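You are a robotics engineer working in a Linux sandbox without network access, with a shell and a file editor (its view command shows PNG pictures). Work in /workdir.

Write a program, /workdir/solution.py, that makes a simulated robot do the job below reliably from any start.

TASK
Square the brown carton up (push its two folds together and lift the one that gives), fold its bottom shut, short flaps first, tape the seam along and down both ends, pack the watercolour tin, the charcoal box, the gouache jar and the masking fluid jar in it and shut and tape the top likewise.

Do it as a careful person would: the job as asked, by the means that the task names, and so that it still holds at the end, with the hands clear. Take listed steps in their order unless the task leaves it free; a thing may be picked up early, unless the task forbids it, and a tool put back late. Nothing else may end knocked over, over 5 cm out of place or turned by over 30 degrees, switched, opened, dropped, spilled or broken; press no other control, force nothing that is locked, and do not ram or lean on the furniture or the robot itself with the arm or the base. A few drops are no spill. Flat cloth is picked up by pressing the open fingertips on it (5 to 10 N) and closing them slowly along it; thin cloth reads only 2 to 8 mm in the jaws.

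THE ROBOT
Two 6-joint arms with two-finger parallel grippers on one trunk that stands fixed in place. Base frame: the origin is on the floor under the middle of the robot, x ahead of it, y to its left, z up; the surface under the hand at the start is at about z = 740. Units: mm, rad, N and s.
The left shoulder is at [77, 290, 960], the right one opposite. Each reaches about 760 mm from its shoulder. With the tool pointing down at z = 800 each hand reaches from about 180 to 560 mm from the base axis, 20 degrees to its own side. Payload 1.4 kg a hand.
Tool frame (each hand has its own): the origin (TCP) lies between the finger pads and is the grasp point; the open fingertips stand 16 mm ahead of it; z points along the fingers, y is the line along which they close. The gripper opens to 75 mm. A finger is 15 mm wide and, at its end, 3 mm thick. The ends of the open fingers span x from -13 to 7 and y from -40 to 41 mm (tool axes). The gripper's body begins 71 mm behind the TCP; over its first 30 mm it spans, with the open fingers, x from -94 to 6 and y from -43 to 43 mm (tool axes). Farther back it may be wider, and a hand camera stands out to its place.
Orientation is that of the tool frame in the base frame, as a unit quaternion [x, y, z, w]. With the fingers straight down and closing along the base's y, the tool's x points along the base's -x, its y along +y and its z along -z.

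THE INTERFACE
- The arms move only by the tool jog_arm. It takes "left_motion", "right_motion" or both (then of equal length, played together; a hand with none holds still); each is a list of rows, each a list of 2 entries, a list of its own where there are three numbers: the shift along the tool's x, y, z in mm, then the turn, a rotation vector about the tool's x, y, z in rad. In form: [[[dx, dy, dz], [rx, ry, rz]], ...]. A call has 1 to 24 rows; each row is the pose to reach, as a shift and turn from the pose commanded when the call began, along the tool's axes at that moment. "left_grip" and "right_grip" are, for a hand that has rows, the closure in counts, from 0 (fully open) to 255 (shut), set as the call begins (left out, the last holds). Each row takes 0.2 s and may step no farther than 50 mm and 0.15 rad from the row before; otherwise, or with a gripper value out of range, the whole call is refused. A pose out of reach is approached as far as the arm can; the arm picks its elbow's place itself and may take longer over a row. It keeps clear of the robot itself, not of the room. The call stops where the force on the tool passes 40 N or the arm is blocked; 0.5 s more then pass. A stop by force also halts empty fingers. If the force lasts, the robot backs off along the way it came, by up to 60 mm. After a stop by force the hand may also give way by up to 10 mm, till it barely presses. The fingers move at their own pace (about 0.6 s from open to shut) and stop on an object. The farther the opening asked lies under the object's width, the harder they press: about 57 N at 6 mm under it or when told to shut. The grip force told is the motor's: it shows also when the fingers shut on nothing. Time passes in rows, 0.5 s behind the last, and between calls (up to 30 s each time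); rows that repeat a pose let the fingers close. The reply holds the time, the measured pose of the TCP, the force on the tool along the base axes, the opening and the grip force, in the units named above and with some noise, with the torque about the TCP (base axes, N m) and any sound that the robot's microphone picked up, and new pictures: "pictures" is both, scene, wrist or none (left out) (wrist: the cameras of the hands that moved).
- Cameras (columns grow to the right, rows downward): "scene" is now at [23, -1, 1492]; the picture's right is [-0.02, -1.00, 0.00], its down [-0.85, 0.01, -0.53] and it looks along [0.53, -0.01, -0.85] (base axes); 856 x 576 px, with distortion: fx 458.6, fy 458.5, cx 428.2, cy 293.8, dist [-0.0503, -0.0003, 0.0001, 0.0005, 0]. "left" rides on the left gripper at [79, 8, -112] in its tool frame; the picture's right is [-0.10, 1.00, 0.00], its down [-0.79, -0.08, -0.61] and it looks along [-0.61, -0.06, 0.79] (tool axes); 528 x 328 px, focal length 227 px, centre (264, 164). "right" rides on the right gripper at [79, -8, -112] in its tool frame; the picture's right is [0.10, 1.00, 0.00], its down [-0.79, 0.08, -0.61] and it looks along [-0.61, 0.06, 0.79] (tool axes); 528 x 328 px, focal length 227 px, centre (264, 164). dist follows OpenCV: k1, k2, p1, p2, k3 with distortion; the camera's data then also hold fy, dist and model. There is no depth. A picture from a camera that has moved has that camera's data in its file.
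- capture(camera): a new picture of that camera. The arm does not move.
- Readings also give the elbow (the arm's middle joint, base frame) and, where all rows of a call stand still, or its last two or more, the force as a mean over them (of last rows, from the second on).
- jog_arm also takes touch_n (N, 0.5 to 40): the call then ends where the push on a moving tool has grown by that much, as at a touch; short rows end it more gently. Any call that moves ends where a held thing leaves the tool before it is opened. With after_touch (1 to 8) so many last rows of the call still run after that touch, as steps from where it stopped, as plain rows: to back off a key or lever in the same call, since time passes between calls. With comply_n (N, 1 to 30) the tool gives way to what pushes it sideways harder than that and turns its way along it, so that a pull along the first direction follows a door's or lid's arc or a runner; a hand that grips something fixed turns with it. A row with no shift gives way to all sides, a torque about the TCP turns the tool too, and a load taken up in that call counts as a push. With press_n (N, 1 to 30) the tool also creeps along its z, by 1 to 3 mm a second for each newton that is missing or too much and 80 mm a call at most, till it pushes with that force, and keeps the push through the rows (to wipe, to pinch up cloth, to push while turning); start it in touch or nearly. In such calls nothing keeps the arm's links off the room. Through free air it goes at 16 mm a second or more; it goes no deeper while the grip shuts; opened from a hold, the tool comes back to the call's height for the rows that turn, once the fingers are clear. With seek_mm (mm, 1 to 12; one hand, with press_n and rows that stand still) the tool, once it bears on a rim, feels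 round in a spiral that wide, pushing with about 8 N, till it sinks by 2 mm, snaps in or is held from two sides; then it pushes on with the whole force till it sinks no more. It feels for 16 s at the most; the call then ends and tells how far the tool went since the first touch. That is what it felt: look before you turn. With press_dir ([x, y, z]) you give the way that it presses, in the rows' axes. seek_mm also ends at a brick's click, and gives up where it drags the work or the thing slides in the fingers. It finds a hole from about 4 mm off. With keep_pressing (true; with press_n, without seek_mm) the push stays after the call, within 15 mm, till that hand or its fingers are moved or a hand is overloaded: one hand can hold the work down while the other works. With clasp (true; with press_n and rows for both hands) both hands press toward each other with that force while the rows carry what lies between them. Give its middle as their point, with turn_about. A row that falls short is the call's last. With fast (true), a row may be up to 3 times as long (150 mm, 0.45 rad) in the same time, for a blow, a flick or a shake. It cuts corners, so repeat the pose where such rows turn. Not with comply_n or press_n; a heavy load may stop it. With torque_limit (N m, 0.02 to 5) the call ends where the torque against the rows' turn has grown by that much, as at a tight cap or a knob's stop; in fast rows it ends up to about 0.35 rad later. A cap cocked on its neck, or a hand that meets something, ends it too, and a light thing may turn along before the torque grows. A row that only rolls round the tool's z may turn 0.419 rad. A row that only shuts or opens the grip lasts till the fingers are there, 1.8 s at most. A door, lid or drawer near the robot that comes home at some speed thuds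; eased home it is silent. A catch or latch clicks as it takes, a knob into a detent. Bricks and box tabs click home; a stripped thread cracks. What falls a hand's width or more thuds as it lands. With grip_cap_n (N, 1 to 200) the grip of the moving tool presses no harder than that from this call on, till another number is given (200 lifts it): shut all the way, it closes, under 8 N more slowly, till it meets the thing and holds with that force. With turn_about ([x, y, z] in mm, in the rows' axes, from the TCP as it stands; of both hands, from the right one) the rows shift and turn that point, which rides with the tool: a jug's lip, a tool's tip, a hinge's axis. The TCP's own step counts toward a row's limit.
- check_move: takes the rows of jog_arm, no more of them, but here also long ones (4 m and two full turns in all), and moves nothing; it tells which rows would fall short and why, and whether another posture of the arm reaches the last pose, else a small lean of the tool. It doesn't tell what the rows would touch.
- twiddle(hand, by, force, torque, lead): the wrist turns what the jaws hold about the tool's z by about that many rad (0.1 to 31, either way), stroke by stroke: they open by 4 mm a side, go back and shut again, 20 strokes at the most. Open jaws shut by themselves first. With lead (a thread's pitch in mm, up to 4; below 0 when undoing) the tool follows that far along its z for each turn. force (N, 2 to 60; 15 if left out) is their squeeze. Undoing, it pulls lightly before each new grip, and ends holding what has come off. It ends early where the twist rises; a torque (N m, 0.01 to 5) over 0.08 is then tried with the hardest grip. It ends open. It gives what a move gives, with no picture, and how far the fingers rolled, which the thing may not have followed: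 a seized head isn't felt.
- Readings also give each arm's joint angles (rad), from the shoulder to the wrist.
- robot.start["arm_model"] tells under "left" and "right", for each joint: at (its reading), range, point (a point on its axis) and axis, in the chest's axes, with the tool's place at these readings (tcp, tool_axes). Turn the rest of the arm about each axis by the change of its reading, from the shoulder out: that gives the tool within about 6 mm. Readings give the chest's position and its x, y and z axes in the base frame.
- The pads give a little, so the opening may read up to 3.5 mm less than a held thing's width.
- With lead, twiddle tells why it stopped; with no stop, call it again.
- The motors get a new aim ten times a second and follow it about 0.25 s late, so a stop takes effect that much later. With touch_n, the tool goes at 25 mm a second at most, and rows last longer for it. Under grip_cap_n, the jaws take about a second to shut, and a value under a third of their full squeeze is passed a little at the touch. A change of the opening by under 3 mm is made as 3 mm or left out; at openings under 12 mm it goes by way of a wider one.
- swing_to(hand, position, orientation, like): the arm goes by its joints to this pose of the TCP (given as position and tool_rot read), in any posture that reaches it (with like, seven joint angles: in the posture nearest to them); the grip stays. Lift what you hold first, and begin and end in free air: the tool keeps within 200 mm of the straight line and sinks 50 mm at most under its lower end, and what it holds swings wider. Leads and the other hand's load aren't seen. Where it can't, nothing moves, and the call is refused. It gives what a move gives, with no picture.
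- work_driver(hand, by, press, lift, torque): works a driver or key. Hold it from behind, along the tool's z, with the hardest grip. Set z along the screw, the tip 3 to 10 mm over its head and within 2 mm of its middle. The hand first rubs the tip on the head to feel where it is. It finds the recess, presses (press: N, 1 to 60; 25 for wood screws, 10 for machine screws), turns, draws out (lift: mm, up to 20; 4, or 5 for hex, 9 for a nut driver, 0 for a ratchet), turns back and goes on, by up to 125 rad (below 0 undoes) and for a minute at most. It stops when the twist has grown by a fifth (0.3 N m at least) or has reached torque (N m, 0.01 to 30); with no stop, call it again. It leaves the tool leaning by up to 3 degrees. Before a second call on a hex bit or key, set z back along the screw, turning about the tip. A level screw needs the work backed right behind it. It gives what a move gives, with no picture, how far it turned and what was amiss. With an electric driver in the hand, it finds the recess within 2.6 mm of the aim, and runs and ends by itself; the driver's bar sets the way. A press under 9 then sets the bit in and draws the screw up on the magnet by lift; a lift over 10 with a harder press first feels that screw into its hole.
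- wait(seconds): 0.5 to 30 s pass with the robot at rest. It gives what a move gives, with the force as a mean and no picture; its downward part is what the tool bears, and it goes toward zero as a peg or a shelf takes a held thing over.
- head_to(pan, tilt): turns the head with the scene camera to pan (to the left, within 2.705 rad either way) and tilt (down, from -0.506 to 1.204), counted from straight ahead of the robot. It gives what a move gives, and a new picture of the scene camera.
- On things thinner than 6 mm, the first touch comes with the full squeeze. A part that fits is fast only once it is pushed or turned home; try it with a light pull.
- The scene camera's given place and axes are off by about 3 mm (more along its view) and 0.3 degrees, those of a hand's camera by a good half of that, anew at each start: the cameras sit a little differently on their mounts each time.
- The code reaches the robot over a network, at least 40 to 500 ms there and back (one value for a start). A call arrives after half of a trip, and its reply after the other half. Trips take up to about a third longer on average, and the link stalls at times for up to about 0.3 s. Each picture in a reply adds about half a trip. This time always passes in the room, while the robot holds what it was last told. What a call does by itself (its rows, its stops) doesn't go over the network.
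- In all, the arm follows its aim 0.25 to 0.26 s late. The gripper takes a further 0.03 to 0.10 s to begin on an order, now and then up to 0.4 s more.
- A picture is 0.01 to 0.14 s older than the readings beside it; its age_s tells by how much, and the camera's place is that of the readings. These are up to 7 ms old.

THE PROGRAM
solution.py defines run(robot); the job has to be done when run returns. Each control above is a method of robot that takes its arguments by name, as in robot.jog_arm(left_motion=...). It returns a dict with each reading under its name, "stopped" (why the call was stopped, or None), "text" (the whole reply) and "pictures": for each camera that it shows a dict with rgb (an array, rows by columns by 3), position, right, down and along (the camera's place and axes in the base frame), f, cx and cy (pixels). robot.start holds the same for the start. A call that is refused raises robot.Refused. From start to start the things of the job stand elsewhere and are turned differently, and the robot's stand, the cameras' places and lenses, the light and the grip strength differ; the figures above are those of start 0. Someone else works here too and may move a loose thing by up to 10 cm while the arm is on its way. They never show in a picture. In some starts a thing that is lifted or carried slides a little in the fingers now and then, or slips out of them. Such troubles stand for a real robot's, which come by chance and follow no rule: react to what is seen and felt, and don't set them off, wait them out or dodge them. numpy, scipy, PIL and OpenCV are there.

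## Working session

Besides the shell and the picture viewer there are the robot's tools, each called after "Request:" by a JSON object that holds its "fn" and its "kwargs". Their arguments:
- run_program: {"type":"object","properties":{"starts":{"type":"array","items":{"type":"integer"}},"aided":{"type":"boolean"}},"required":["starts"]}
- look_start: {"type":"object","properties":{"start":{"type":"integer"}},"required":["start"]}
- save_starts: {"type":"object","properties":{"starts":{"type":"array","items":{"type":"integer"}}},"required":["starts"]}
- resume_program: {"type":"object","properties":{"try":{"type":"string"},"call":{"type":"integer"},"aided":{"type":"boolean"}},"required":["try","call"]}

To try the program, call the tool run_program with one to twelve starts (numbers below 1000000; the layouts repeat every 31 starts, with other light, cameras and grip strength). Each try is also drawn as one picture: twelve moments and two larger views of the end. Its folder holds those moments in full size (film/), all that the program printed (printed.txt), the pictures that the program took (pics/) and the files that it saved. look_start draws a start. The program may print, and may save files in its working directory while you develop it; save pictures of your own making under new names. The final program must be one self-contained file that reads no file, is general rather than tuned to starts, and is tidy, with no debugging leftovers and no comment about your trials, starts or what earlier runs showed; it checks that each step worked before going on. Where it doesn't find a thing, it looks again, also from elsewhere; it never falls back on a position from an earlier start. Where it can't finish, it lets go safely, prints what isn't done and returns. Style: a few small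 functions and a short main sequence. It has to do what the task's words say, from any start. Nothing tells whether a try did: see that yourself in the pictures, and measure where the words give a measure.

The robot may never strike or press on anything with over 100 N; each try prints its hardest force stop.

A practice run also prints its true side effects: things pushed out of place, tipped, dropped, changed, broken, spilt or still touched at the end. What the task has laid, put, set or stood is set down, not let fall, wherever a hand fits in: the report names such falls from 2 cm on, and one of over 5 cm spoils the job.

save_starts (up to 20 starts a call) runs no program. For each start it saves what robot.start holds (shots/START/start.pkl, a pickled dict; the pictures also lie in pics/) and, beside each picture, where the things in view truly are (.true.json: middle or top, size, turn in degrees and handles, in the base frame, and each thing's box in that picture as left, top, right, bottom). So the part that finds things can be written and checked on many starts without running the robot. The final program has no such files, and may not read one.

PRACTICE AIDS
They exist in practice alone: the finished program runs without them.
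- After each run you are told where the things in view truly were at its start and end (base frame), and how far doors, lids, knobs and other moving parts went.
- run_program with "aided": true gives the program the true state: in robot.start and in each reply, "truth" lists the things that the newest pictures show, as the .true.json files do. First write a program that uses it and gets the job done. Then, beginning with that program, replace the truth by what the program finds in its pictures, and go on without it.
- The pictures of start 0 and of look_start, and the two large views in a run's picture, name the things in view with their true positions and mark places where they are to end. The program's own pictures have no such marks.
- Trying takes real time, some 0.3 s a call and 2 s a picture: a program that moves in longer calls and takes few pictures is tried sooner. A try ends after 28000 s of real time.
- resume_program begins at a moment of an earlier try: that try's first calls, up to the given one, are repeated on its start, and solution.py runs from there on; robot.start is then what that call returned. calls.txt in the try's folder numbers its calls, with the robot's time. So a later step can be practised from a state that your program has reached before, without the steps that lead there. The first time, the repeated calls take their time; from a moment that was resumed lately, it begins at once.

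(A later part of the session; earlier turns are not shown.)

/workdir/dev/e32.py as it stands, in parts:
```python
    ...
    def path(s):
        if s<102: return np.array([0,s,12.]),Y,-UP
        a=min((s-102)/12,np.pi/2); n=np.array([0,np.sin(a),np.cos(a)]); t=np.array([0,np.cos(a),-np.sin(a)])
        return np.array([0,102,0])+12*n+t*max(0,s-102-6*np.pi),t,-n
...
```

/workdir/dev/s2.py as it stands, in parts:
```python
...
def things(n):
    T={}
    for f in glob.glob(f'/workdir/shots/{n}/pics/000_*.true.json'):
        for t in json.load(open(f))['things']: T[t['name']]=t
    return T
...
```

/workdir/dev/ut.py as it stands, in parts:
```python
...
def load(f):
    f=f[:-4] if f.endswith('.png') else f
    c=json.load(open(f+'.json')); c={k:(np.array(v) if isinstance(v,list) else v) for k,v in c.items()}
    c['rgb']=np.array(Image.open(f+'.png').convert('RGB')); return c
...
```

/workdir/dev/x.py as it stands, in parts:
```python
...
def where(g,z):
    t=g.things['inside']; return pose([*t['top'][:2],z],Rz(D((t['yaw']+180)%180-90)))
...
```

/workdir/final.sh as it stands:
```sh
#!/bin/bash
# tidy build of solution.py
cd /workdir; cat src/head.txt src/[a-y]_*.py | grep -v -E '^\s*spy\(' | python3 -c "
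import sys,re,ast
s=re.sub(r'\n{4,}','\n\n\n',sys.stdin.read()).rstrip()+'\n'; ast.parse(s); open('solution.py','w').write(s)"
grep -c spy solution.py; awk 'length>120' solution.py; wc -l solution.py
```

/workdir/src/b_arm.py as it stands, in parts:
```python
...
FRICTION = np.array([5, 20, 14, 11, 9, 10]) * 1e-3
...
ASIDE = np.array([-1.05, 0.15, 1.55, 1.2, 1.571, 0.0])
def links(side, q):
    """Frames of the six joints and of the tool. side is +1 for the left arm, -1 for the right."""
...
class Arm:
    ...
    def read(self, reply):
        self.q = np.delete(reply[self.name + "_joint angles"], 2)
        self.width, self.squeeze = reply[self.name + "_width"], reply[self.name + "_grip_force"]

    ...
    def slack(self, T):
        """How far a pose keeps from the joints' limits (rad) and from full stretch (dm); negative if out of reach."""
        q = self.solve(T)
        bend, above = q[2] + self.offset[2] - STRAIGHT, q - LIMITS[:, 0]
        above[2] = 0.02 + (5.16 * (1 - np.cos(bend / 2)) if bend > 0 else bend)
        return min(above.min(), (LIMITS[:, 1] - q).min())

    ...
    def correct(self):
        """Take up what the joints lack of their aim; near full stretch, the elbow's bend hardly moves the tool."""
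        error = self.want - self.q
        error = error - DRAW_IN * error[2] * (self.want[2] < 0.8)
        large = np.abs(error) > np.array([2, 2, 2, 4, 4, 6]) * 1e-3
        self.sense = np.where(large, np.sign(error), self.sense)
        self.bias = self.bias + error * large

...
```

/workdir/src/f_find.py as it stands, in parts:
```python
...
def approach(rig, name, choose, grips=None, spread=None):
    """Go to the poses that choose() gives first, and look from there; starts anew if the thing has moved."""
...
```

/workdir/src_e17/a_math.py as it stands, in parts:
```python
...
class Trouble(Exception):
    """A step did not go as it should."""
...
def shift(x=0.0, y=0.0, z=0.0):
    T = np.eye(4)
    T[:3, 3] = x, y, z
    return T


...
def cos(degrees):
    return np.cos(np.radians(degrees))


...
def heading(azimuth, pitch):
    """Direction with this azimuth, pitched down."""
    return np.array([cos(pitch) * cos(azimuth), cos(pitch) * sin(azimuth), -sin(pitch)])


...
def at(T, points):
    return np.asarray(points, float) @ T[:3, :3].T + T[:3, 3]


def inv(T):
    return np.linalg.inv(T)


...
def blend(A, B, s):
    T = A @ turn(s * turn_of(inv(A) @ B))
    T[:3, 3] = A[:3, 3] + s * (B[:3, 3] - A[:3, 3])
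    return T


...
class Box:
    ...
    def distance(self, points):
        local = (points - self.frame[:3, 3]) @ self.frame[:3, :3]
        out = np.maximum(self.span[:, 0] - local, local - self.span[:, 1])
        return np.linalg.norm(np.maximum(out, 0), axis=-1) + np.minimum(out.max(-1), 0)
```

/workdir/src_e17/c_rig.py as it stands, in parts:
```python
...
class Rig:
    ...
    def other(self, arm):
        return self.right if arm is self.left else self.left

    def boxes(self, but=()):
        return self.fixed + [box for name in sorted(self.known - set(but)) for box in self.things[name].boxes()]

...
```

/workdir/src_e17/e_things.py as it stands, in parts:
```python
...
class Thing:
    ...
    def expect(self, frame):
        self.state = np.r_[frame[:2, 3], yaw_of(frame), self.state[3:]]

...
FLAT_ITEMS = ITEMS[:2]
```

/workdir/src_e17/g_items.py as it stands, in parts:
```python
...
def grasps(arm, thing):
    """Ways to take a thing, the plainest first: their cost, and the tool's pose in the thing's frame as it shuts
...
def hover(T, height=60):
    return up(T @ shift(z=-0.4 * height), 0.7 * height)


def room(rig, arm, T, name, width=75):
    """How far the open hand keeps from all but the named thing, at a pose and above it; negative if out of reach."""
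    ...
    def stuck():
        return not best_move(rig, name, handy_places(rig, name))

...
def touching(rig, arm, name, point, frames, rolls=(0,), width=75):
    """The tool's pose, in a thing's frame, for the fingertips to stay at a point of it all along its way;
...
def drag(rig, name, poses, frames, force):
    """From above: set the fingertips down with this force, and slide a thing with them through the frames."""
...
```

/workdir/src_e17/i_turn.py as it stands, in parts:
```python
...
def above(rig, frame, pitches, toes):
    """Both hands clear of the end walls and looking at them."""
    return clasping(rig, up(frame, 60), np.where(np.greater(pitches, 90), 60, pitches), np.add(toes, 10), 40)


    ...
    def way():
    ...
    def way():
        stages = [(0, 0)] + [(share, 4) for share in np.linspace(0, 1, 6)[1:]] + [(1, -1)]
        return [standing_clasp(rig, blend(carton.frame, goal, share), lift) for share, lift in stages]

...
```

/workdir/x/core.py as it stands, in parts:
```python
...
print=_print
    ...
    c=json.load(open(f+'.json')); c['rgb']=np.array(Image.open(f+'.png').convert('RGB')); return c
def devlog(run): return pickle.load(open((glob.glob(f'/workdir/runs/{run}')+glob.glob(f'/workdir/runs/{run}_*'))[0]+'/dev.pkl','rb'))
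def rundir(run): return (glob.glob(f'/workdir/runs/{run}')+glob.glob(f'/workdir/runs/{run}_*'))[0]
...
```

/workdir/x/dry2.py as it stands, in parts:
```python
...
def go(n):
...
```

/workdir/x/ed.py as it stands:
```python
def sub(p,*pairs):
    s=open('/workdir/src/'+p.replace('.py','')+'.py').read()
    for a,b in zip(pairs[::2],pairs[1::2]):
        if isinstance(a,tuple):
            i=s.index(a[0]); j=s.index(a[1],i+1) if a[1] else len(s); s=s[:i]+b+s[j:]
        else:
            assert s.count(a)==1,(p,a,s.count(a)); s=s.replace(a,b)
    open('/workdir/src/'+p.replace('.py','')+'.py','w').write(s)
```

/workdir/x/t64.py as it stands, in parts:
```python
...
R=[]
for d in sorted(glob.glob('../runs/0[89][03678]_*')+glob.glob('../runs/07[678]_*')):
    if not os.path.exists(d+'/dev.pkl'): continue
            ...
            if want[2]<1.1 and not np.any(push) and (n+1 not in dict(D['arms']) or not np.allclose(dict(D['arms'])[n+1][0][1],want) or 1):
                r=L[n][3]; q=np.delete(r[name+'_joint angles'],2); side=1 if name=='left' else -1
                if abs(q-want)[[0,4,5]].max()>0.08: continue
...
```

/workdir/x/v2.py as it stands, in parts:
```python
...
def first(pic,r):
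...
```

```bash
cd /workdir/x; cat > t65.py <<'E'
import glob,collections
from core import *
np.set_printoptions(precision=0,suppress=True,linewidth=200)
for d in sorted(glob.glob('../runs/0[89][03678]_*')+glob.glob('../runs/07[678]_*')):
    if not os.path.exists(d+'/dev.pkl'): continue
    D=devlog(d.split('/')[-1]); L={l[0]:l for l in D['log']}; prev={}
    for n,arms in D['arms']:
        for name,want,sense,bias,push,held,goal,offset,base in arms:
            r=L[n][3]; q=np.delete(r[name+'_joint angles'],2); side=1 if name=='left' else -1
            c=want+bias+FRICTION*sense
            if c[2]<0.5 and not np.any(push) and abs(q-want)[[0,4,5]].max()<0.08 and '090' not in d:
                print(d[8:].replace('start',''),n,name[0],'from',prev[name][1:4]*1000,'cmd',c[1:4]*1000,'err',(q-c)[1:4]*1000,'J5 %.1f'%q[4],'H'*held,(r['stopped'] or '')[8:40])
            prev[name]=q
E
python3 t65.py; python3 - <<'E'
import pickle
s=pickle.load(open('/workdir/shots/0/start.pkl','rb')); print(s['arm_model']['left']['range'],s['arm_model']['left']['slides'])
E
```

```text
076_19 64 l from [1122.  670. 1379.] cmd [1233.  500. 1476.] err [  1. -27.   9.] J5 1.6  
076_22 238 r from [ 693. 1267.  974.] cmd [1311.  499. 1116.] err [-0.  2. 11.] J5 0.7  
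076_22 425 r from [1297.  637.  459.] cmd [1449.  467.  501.] err [-48.  71. -42.] J5 1.7  
076_22 426 r from [1401.  538.  459.] cmd [1449.  467.  501.] err [-34.  34. -28.] J5 1.7  
076_22 553 l from [ 152. 1553. 1201.] cmd [1239.  498.  942.] err [ 19. -49.  28.] J5 1.6  
076_25 41 l from [ 995. 1115.  806.] cmd [ 978.  495. 1465.] err [-11.   6. -74.] J5 1.7  
076_8 405 l from [1302.  586.  620.] cmd [1432.  448.  631.] err [ -3. -34.   6.] J5 1.5  
076_8 406 l from [1429.  414.  637.] cmd [1432.  448.  631.] err [  1. -43.  13.] J5 1.5  
076_8 464 l from [1293.  658. 1178.] cmd [1339.  296. 1515.] err [-47.  78. -56.] J5 1.5  
076_8 481 l from [1236.  775. 1117.] cmd [1237.  426. 1479.] err [-33.  35. -27.] J5 1.5  
077_11 41 l from [1241.  602. 1185.] cmd [1308.  482. 1251.] err [-46.  75. -41.] J5 1.5  
077_11 44 l from [1312.  602. 1119.] cmd [1262.  498. 1251.] err [-23.  31. -80.] J5 1.5 H 
077_24 72 l from [1274.  642.  353.] cmd [1434.  481.  388.] err [-38.  53. -32.] J5 1.9  
077_24 73 l from [1396.  534.  356.] cmd [1434.  481.  388.] err [-12.  15. -25.] J5 1.9  
077_6 84 l from [1201.  532.  990.] cmd [1366.  486.  867.] err [-19.  13.  16.] J5 1.6  
077_6 85 l from [1347.  499.  883.] cmd [1366.  486.  862.] err [-20.  18.  11.] J5 1.6  
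078_11 72 l from [1309.  675.  -24.] cmd [1514.  436.   60.] err [-85.  77. -90.] J5 1.3  
078_35 308 l from [ 840.  773. 1066.] cmd [ 988.  319. 1418.] err [-51.  42. -44.] J5 0.9  
078_47 296 r from [ 923. 1290. 1011.] cmd [1229.  448. 1501.] err [-67. 124. -75.] J5 1.6 H 
078_47 297 r from [1162.  572. 1426.] cmd [1229.  448. 1501.] err [-39.  58. -40.] J5 1.6 H 
078_47 340 r from [ 661. 1276.  955.] cmd [1229.  448. 1500.] err [-49.  58. -43.] J5 1.6 H 
078_47 341 r from [1180.  506. 1457.] cmd [1229.  448. 1500.] err [-42.  53. -37.] J5 1.6 H 
078_47 764 r from [ 920. 1299. 1011.] cmd [1222.  461. 1494.] err [-37.  57. -37.] J5 1.6 H 
078_47 765 r from [1185.  518. 1457.] cmd [1222.  461. 1494.] err [-30.  35. -26.] J5 1.6 H 
078_47 807 r from [ 663. 1271.  958.] cmd [1222.  461. 1494.] err [-46.  63. -42.] J5 1.6 H 
083_115 99 l from [1311.  548.  564.] cmd [1507.  318.  623.] err [-51.  73. -45.] J5 1.3  
083_115 100 l from [1456.  391.  578.] cmd [1507.  318.  623.] err [-13. -18.   4.] J5 1.3  
083_115 115 l from [1410.  564.  244.] cmd [1463.  498.  295.] err [-21.   5. -23.] J5 1.6  
083_115 541 l from [ 141. 1564. 1211.] cmd [1230.  494. 1394.] err [-43.  58. -27.] J5 1.6  
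083_189 494 l from [1087.  827. 1136.] cmd [1140.  450. 1478.] err [ -32.   44. -110.] J5 1.6  
083_203 88 l from [1134.  864.  569.] cmd [1062.  412. 1127.] err [-163.  464. -301.] J5 2.0  
083_203 180 l from [1281.  600.  559.] cmd [1441.  432.  597.] err [-33.  55. -32.] J5 1.2  
083_203 181 l from [1408.  487.  565.] cmd [1441.  432.  597.] err [-13.  -3.  -9.] J5 1.2  
083_209 287 l from [778. 888. 984.] cmd [ 870.  468. 1384.] err [-97. 122. -85.] J5 0.9  
083_216 298 l from [ 815.  867. 1019.] cmd [ 898.  460. 1408.] err [-76. 109. -64.] J5 0.9  
086_18 259 r from [ 927. 1271.  993.] cmd [1250.  399. 1495.] err [-40.  70. -53.] J5 1.6 H 
086_18 260 r from [1210.  469. 1442.] cmd [1250.  399. 1495.] err [ -2. -27.  -4.] J5 1.6 H 
086_18 261 r from [1248.  372. 1491.] cmd [1167.  492. 1431.] err [ 27.   7. -16.] J5 1.6 H 
086_18 262 r from [1194.  499. 1415.] cmd [1167.  492. 1431.] err [ 29.  11. -24.] J5 1.6 H 
086_18 300 r from [ 901. 1314.  963.] cmd [1218.  463. 1464.] err [-49.  89. -64.] J5 1.6 H 
086_18 301 r from [1169.  552. 1400.] cmd [1218.  463. 1464.] err [-12.  -7.  -8.] J5 1.6 H 
086_7 284 r from [ 915. 1293.  990.] cmd [1214.  469. 1473.] err [-43.  72. -52.] J5 1.6 H 
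086_7 285 r from [1171.  541. 1421.] cmd [1214.  469. 1473.] err [-27.  27. -26.] J5 1.6 H 
087_345 306 l from [780. 887. 995.] cmd [ 873.  469. 1392.] err [-56.  48. -43.] J5 0.9  
087_348 300 l from [ 834.  820. 1051.] cmd [1014.  211. 1542.] err [-82. 229. -95.] J5 0.9  
087_513 92 l from [1189.  552. 1042.] cmd [1340.  387. 1062.] err [-40.  55. -32.] J5 1.3  
087_513 93 l from [1300.  442. 1030.] cmd [1360.  347. 1082.] err [-54.  72. -40.] J5 1.3  
087_513 96 l from [1306.  419. 1042.] cmd [1449.  320. 1012.] err [ 17.   1. 110.] J5 1.3  
087_513 97 l from [1466.  321. 1122.] cmd [1466.  321. 1122.] err [-84.  66. -78.] J5 1.3  
087_513 100 l from [1382.  387. 1044.] cmd [1289.  465. 1167.] err [37. -9.  2.] J5 1.3  
088_593 829 r from [ 864. 1368.  913.] cmd [1219.  496. 1430.] err [-72. 124. -81.] J5 1.6 H 
088_593 830 r from [1147.  620. 1349.] cmd [1219.  496. 1430.] err [-43.  56. -44.] J5 1.6 H 
088_600 70 l from [1295.  674.  -12.] cmd [1494.  474.   41.] err [-70.  46. -67.] J5 1.3  
088_600 482 l from [1382.  585.  262.] cmd [1610.  224.  353.] err [-210.  328. -191.] J5 2.0  in row 6 (left hand): the force 
088_601 270 l from [ 918.  654. 1190.] cmd [1081.  214. 1514.] err [-30. 105. -20.] J5 0.9  
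[[-2.58309, 3.01942], [-1.53589, 2.05949], [0.0, 0.0], [0.03491, 3.05433], [-1.53589, 1.53589], [0.03491, 3.10669], [-2.05949, 2.05949]] [False, False, False, False, False, False, False]
```

```bash
cd /workdir/x; cat > t66.py <<'E'
import glob,collections
from core import *
R=[]
for d in sorted(glob.glob('../runs/08[3678]_*')+glob.glob('../runs/07[678]_*')):
    if not os.path.exists(d+'/dev.pkl'): continue
    D=devlog(d.split('/')[-1]); L={l[0]:l for l in D['log']}; prev={}
    for n,arms in D['arms']:
        for name,want,sense,bias,push,held,goal,offset,base in arms:
            r=L[n][3]; q=np.delete(r[name+'_joint angles'],2); side=1 if name=='left' else -1
            e=(base@links(side,q+offset)[-1])[:3,3]-goal[:3,3]
            p=prev.get(name)
            if p and p[0]==n-1 and np.allclose(p[1],want) and not np.allclose(p[2],bias) and not np.any(push): R.append((want[2],np.linalg.norm(p[3]),np.linalg.norm(e),abs(p[3][2]),abs(e[2])))
            prev[name]=n,want,bias,e
R=np.array(R)
for a,b in zip([0,.5,.6,.7,.8,.9,1.1,1.5],[.5,.6,.7,.8,.9,1.1,1.5,3]):
    S=R[(R[:,0]>=a)&(R[:,0]<b)]
    print('%.2f-%.2f n=%4d'%(a,b,len(S)),'before med %.1f p90 %.1f max %.0f | after med %.1f p90 %.1f max %.0f'%(*np.percentile(S[:,1],(50,90,100)),*np.percentile(S[:,2],(50,90,100))), '| z before %.1f %.1f after %.1f %.1f'%(*np.percentile(S[:,3],(50,90)),*np.percentile(S[:,4],(50,90))))
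E
python3 t66.py; cat dry3.py
```

```text
0.00-0.50 n=   2 before med 3.9 p90 5.5 max 6 | after med 4.2 p90 5.2 max 5 | z before 0.2 0.2 after 1.5 2.5
0.50-0.60 n=  22 before med 3.9 p90 17.4 max 50 | after med 4.0 p90 20.1 max 74 | z before 2.7 15.0 after 3.3 17.7
0.60-0.70 n=  53 before med 5.1 p90 9.7 max 16 | after med 5.3 p90 11.5 max 15 | z before 2.5 6.0 after 3.1 10.2
0.70-0.80 n= 108 before med 4.4 p90 10.6 max 19 | after med 5.4 p90 12.2 max 27 | z before 2.4 8.4 after 3.0 9.6
0.80-0.90 n= 149 before med 4.1 p90 7.5 max 17 | after med 4.4 p90 7.7 max 15 | z before 2.0 5.2 after 2.4 5.9
0.90-1.10 n= 318 before med 3.5 p90 5.4 max 9 | after med 3.2 p90 6.1 max 11 | z before 1.8 3.9 after 2.0 4.3
1.10-1.50 n= 869 before med 4.0 p90 10.0 max 17 | after med 2.7 p90 5.7 max 13 | z before 2.4 9.0 after 1.4 3.3
1.50-3.00 n=2257 before med 5.1 p90 8.7 max 17 | after med 3.2 p90 7.9 max 16 | z before 3.7 7.4 after 1.8 6.2
# clearing + packing logic only, with noise: dry3.py seed n...
import core,sys,time
from core import *
core.DRY=True; P=core._print; core.print=lambda *a,**k:None
def fakeshove(rig,name,*a):
    shove(rig,name,*a); t=rig.things[name]; sh=at(inv(t.frame),(60,300,0)); side=np.sign(sh[1]); end=-np.sign(sh[0])
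    t.expect(t.frame@shift(-end*34)@Rz(-35*side*end)@shift(end*34)); P('shove',end=' ')
def go(n,seed):
    rig=fake(n); rnd=np.random.default_rng(seed*100+n); log=[]
    if seed:
        for t in rig.things.values(): t.state[:3]+=rnd.normal(0,3,3)
        if seed>2:
            k=ITEMS[rnd.integers(4)]; t=rig.things[k]; s0=t.state.copy()
            for _ in range(200):
                t.state=s0+[*rnd.uniform(50,100)*heading(rnd.uniform(0,360),0)[:2],rnd.normal(0,15)]; R=at(t.frame,t.rim)
                if R[:,0].min()>rig.front+10 and R[:,1].max()<rig.left_edge-10 and min(b.distance(R).min() for b in rig.boxes(but=[k])[1:])>15: break
            else: t.state=s0
        rig.back+=rnd.normal(0,5)
    def travel(goals,grips=None,**k):
        for a,g in goals.items():
            if g.ndim==2 and a.slack(g)<-.06: raise Trouble('reach %s'%g[:3,3].round())
            q=a.solve(g) if g.ndim==2 else g; a.q=a.want=q; a.goal=a.frames(q)[-1]
    rig.travel=travel; rig.move=lambda ways,*a,**k: travel({x:(w[-1] if isinstance(w,list) else w) for x,w in ways.items()}); rig.look=lambda arm=None:None
    def sight(rig,name,*a,**k): rig.known.add(name); return 1
    core.sight=sight; core.shove=fakeshove; core.shows_in_carton=lambda rig,n,l:setattr(rig.things[n],"level",l) or 1; core.holds=lambda a:True; core.attempt=lambda rig,f,*a:f(rig,*a)
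    core.put=lambda rig,arm,place:(log.append(f'{arm.name[0]}:{arm.held.name[:4]}'),put(rig,arm,place))
    t0=time.time()
    try:
        core.place_flat(rig); log.append('|')
        c=rig.carton; c.state=np.r_[0,0,0,89,-57,-57,0,0,3.]; c.expect(packing_place(rig)@shift(*rnd.normal(0,6*bool(seed),2))@Rz(rnd.normal(0,3*bool(seed))))
        rig.gun.expect(spot(430,-470,60))
        for k in ITEMS: core.pack(rig,k)
    except Trouble as e: log.append('FAIL '+str(e))
    P(n,'cpu%d'%(time.time()-t0),' '.join(log),flush=True)
for n in sys.argv[2:]: go(int(n),int(sys.argv[1]))
```

```bash
cd /workdir/x; cat > e20.py <<'E'
from ed import sub
sub('b_arm',
'''        above[2] = 0.02 + (5.16 * (1 - np.cos(bend / 2)) if bend > 0 else bend)
''','''        above[2] = (5.16 * (1 - np.cos(bend / 2)) if bend > 0 else 0.6 * bend) - 0.01
''',
'''pushing as told. The elbow stays a little bent."""
''','''pushing as told. The elbow stays a little bent,
        since a straight arm follows badly."""
''',
'max(0, 0.43 - q[2])','max(0, 0.6 - q[2])',
('    def correct(self):','        self.sense = np.where(large'),
'''    def correct(self):
        """Take up what the joints lack of their aim, unless the arm is nearly stretched."""
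        error = self.want - self.q
        large = (np.abs(error) > np.array([2, 2, 2, 4, 4, 6]) * 1e-3) & (self.want[2] > 0.9)
''')
sub('g_items',
('def best_move','def holds'),
'''def best_move(rig, name, places):
    """The hand, the grasp and the one of the places that make the plainest and roomiest move; None if there is none."""
    def strain(arm, T):
        gap = room(rig, arm, T, name)
        return 1.5 - min(gap, 12, 60 * arm.slack(T), 60 * arm.slack(hover(T))) / 8 if gap > -1 else np.inf

    item, best = rig.things[name], (np.inf, None)
    for arm in rig.arms:
        ways = [(cost + strain(arm, item.frame @ shut), shut, held) for cost, shut, held in grasps(arm, item)]
        for cost, shut, held in sorted(ways, key=lambda way: way[0])[:60]:
            for price, place in places[:600]:
                if cost + price >= best[0] - 0.1:
                    break
                if (total := cost + price + strain(arm, place @ held)) < best[0]:
                    best = total, (arm, shut, held, place)
    return best[1]


''',
'''if need be, clear the way to it and turn it first."""''','''if need be, clear the way to it and slide it nearer first."""''',
'''    for _ in range(2):
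        if stuck():
            shove(rig, name, (-44, 44), 11)
''','''    for _ in range(3):
        if stuck():
            draw_near(rig, name)
''',
'(-200, 30), (-85, 85)','(-220, 30), (-85, 85)',
('def shove','def shows_in_carton'),
'''def draw_near(rig, name):
    """Press the fingertips on a flat item and slide it toward the shoulder; it goes on a little as they leave it."""
    item = rig.things[name]
    hand = rig.left if item.state[1] > -60 else rig.right

    def choose():
        inward = np.degrees(np.arctan2(300 * hand.side - item.state[1], 60 - item.state[0]))
        for length, swerve in itertools.product((140, 90), (0, 25, -25, 50, -50)):
            frames = [shift(*way * heading(inward + swerve, 0)) @ item.frame for way in np.linspace(0, length, 8)]
            rims = np.vstack([at(F, item.rim) for F in frames[1:]])
            gap = min(rig.left_edge - rims[:, 1].max(), *(box.distance(rims).min() for box in rig.boxes(but=[name])[1:]))
            T = touching(rig, hand, name, (0, 0, item.height), frames, (90, -90), 12) if gap > 8 else None
            if T is not None:
                return {hand: hover(item.frame @ T), rig.other(hand): ASIDE}, {hand: T}, frames[:-2]
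        raise Trouble(f"no hand gets at the {name}")

    if name not in FLAT_ITEMS:
        raise Trouble(f"no hand reaches the {name}")
    drag(rig, name, *approach(rig, name, choose, 12)[1:], 5.5)


def lay_flat(rig, name):
    """Push high up on the side of a flat item that stands on its edge."""
    item = rig.things[name]
    hand = rig.left if item.state[1] > -60 else rig.right

    def choose():
        shoulder = at(inv(item.frame), (60, 300 * hand.side, 0))
        side = np.sign(shoulder[1])
        for along, length in itertools.product(np.sign(shoulder[0]) * np.array([-25, 0, 25]), (72, 56)):
            frames = [item.frame @ shift(-along * way / 130, -side * way) for way in np.linspace(0, length, 7)]
            point = along, side * (item.width / 2 + 14), item.height - 7
            T = touching(rig, hand, name, point, frames, (90, -90), 0)
            if T is not None:
                return {hand: hover(item.frame @ T), rig.other(hand): ASIDE}, {hand: T}, frames[:-1]
        raise Trouble(f"no hand gets at the {name}")

    drag(rig, name, *approach(rig, name, choose, 0)[1:], 0)


''',
'''    thing = rig.things[name]
    if name == "tape gun":
        if seek''','''    thing = rig.things[name]
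    if name == "tape gun":
        if seek''',
'shove(rig, name, (0, -25, 25), thing.height - 7)','lay_flat(rig, name)')
E
python3 e20.py; python3 - <<'E'
import re
for f in ('dry2.py','dry3.py'):
    s=open(f).read()
    i=s.index('def fakeshove'); j=s.index('def go(')
    s=s[:i]+'''def fakedraw(rig,name):
    old=core.drag; seen=[]
    core.drag=lambda rig,name,poses,frames,force:(old(rig,name,poses,frames,force),seen.append(frames))
    try: draw_near(rig,name)
    finally: core.drag=old
    F=seen[0]; rig.things[name].expect(blend(F[0],F[-1],1.15)); P('draw',rig.things[name].state.round(),end=' ')
'''+s[j:]
    s=s.replace('core.shove=fakeshove','core.draw_near=fakedraw'); open(f,'w').write(s)
E
(timeout 550 python3 dry3.py 0 $(seq 0 2 30) > o1.txt 2>&1 &  timeout 550 python3 dry3.py 0 $(seq 1 2 30) > o2.txt 2>&1; wait); cat o1.txt o2.txt | cut -c1-170
```

```text
0 cpu15 l:char l:wate | l:wate l:char l:goua l:mask
2 cpu14 l:wate l:goua | l:wate l:char l:goua l:mask
4 cpu14 l:wate l:mask l:char | l:wate l:char l:goua l:mask
6 cpu16 l:char l:wate l:goua | l:wate l:char l:goua l:mask
8 cpu15 l:char r:goua l:wate | l:wate l:char l:goua l:mask
10 cpu13 l:wate | l:wate l:char l:goua l:mask
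12 cpu15 l:goua l:wate | l:wate l:char l:goua l:mask
14 cpu14 l:wate l:char | l:wate l:char l:goua l:mask
16 cpu13 l:char l:wate | l:wate l:char l:goua l:mask
18 cpu14 l:char r:wate | l:wate l:char l:goua l:mask
20 cpu14 l:char l:mask l:wate r:goua | l:wate l:char l:mask
22 cpu14 l:char r:goua r:wate r:mask | r:wate l:char l:goua l:mask
24 cpu15 l:wate l:char l:mask | l:wate l:char l:goua l:mask
26 cpu14 l:mask l:wate | l:wate l:char l:goua l:mask
28 cpu15 l:wate l:goua | l:wate l:char l:goua l:mask
30 cpu12 l:wate | l:wate l:char l:goua l:mask
1 cpu12 l:wate | l:wate l:char l:goua l:mask
3 cpu12 l:wate r:mask | l:wate l:char l:goua
5 cpu10 l:wate l:goua l:mask | l:char l:goua
7 cpu12 l:char l:mask r:wate | r:wate l:goua l:mask
9 cpu12 l:wate | l:wate l:char l:goua l:mask
draw [ 619.  155. -119.] 11 cpu27 l:char r:goua | l:mask l:goua l:wate l:wate l:char l:goua l:mask
13 cpu17 l:char l:mask l:wate l:goua | l:char l:goua l:mask
15 cpu18 l:mask l:char r:goua l:wate | l:wate l:char l:mask
17 cpu15 l:char l:mask l:wate l:goua | l:wate r:char l:mask
19 cpu12 l:goua l:wate | l:char l:goua l:mask
21 cpu16 l:mask l:char l:wate | l:wate l:char l:goua l:mask
23 cpu12 l:goua l:wate | l:wate l:char l:goua l:mask
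25 cpu12 l:char | l:wate l:char l:goua l:mask
27 cpu9 | l:wate l:char l:goua l:mask
29 cpu14 l:char l:wate | l:wate l:char l:goua l:mask
```

```bash
cd /workdir/x; (timeout 400 python3 dry2.py 0 16 27 7 11 3 > o1.txt 2>&1 &  (timeout 400 python3 dry2.py 19 21 5 8 13; for s in 1 2 3; do python3 dry3.py $s 11; done) > o2.txt 2>&1; wait); cat o1.txt o2.txt | cut -c1-420
```

```text
0 t=1079 cpu 41 5 carry l trunk (4, [339, -5, 885]); 6 carry l trunk (4, [343, -1, 885]); 18 carry l trunk (-7, [294, -15, 814]); 18 lay_tape r trunk (-1, [210, 55, 931])
16 t=1088 cpu 35 13 travel r slack (0.02, [407, -182, 991]); 14 travel r slack (0.01, [405, -194, 992]); 18 carry l trunk (-5, [304, -40, 814]); 18 lay_tape r trunk (-1, [220, 30, 931])
27 t=1013 cpu 30 1 <lambda> r tape  (-10, [420, -285, 764]); 1 open_up r tape  (-14, [420, -279, 757]); 13 travel r slack (0.02, [405, -183, 991]); 18 carry l trunk (-5, [304, 44, 814]); 18 lay_tape r trunk (-1, [220, 115, 931])
7 t=1063 cpu 27 5 carry l trunk (4, [339, -30, 885]); 6 carry l trunk (4, [343, -26, 885]); 18 carry l trunk (-7, [294, -40, 814]); 18 lay_tape r trunk (-1, [210, 30, 931])
draw [ 619.  155. -119.] 11 t=1191 cpu 40 11 drag l water (-10, [707, 134, 773]); 13 travel r slack (0.01, [444, 24, 970]); 18 carry l trunk (-5, [304, -25, 814]); 18 lay_tape r trunk (-1, [220, 44, 931])
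3 t=1055 cpu 27 5 carry l trunk (4, [339, -30, 885]); 6 carry l trunk (4, [343, -26, 885]); 8 carry l maski (0, [405, 8, 850]); 18 carry l trunk (-7, [294, -40, 814]); 18 lay_tape r trunk (-1, [210, 30, 931])
19 t=1038 cpu 38 5 carry l trunk (4, [343, 58, 885]); 6 carry l trunk (4, [343, 58, 885]); 18 carry l trunk (-7, [294, 44, 814]); 18 lay_tape r trunk (-1, [210, 115, 931])
21 t=1065 cpu 44 5 carry l trunk (4, [343, 58, 885]); 6 carry l trunk (4, [343, 58, 885]); 18 carry l trunk (-7, [294, 44, 814]); 18 lay_tape r trunk (-1, [210, 115, 931]); 19 put r leaflet (4, [433, -500, 765])
5 t=1023 cpu 29 5 carry l trunk (4, [339, -30, 885]); 6 carry l trunk (4, [343, -26, 885]); 18 carry l trunk (-7, [294, -40, 814]); 18 lay_tape r trunk (-1, [210, 30, 931])
8 t=1134 cpu 29 18 carry l trunk (-5, [304, -40, 814]); 18 lay_tape r trunk (-1, [220, 30, 931])
13 t=1119 cpu 32 5 carry l trunk (4, [339, -30, 885]); 6 carry l trunk (4, [343, -26, 885]); 18 carry l trunk (-7, [294, -40, 814]); 18 lay_tape r trunk (-1, [210, 30, 931])
draw [ 620.  157. -121.] 11 cpu19 l:char r:goua | l:mask l:goua l:wate l:wate l:char l:goua l:mask
draw [ 621.  157. -126.] 11 cpu19 l:char r:goua | l:mask l:goua l:wate r:wate l:char l:goua l:mask
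draw [ 623.  153. -117.] 11 cpu19 l:char r:goua | l:mask l:goua l:wate l:wate l:char l:goua l:mask
```

```bash
cd /workdir; ./final.sh; python3 -c "print([n%31 for n in (1012,1013,1014,1015,1016,1017,1018,1019,1020,1021,1034,1039)])"
```

```text
0
            gap = min(rig.left_edge - rims[:, 1].max(), *(box.distance(rims).min() for box in rig.boxes(but=[name])[1:]))
2118 solution.py
[20, 21, 22, 23, 24, 25, 26, 27, 28, 29, 11, 16]
```

```bash
cd /workdir/x; python3 - <<'E'
from ed import sub
sub('g_items',
'''            gap = min(rig.left_edge - rims[:, 1].max(), *(box.distance(rims).min() for box in rig.boxes(but=[name])[1:]))
            T = touching(rig, hand, name, (0, 0, item.height), frames, (90, -90), 12) if gap > 8 else None
            if T is not None:
''','''            gaps = [rig.left_edge - rims[:, 1], *(box.distance(rims) for box in rig.boxes(but=[name])[1:])]
            T = touching(rig, hand, name, (0, 0, item.height), frames, (90, -90), 12)
            if T is not None and np.min(gaps) > 8:
''')
E
python3 dry3.py 1 11; cd ..; ./final.sh
```

```text
draw [ 620.  157. -121.] 11 cpu23 l:char r:goua | l:mask l:goua l:wate l:wate l:char l:goua l:mask
0
2118 solution.py
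```

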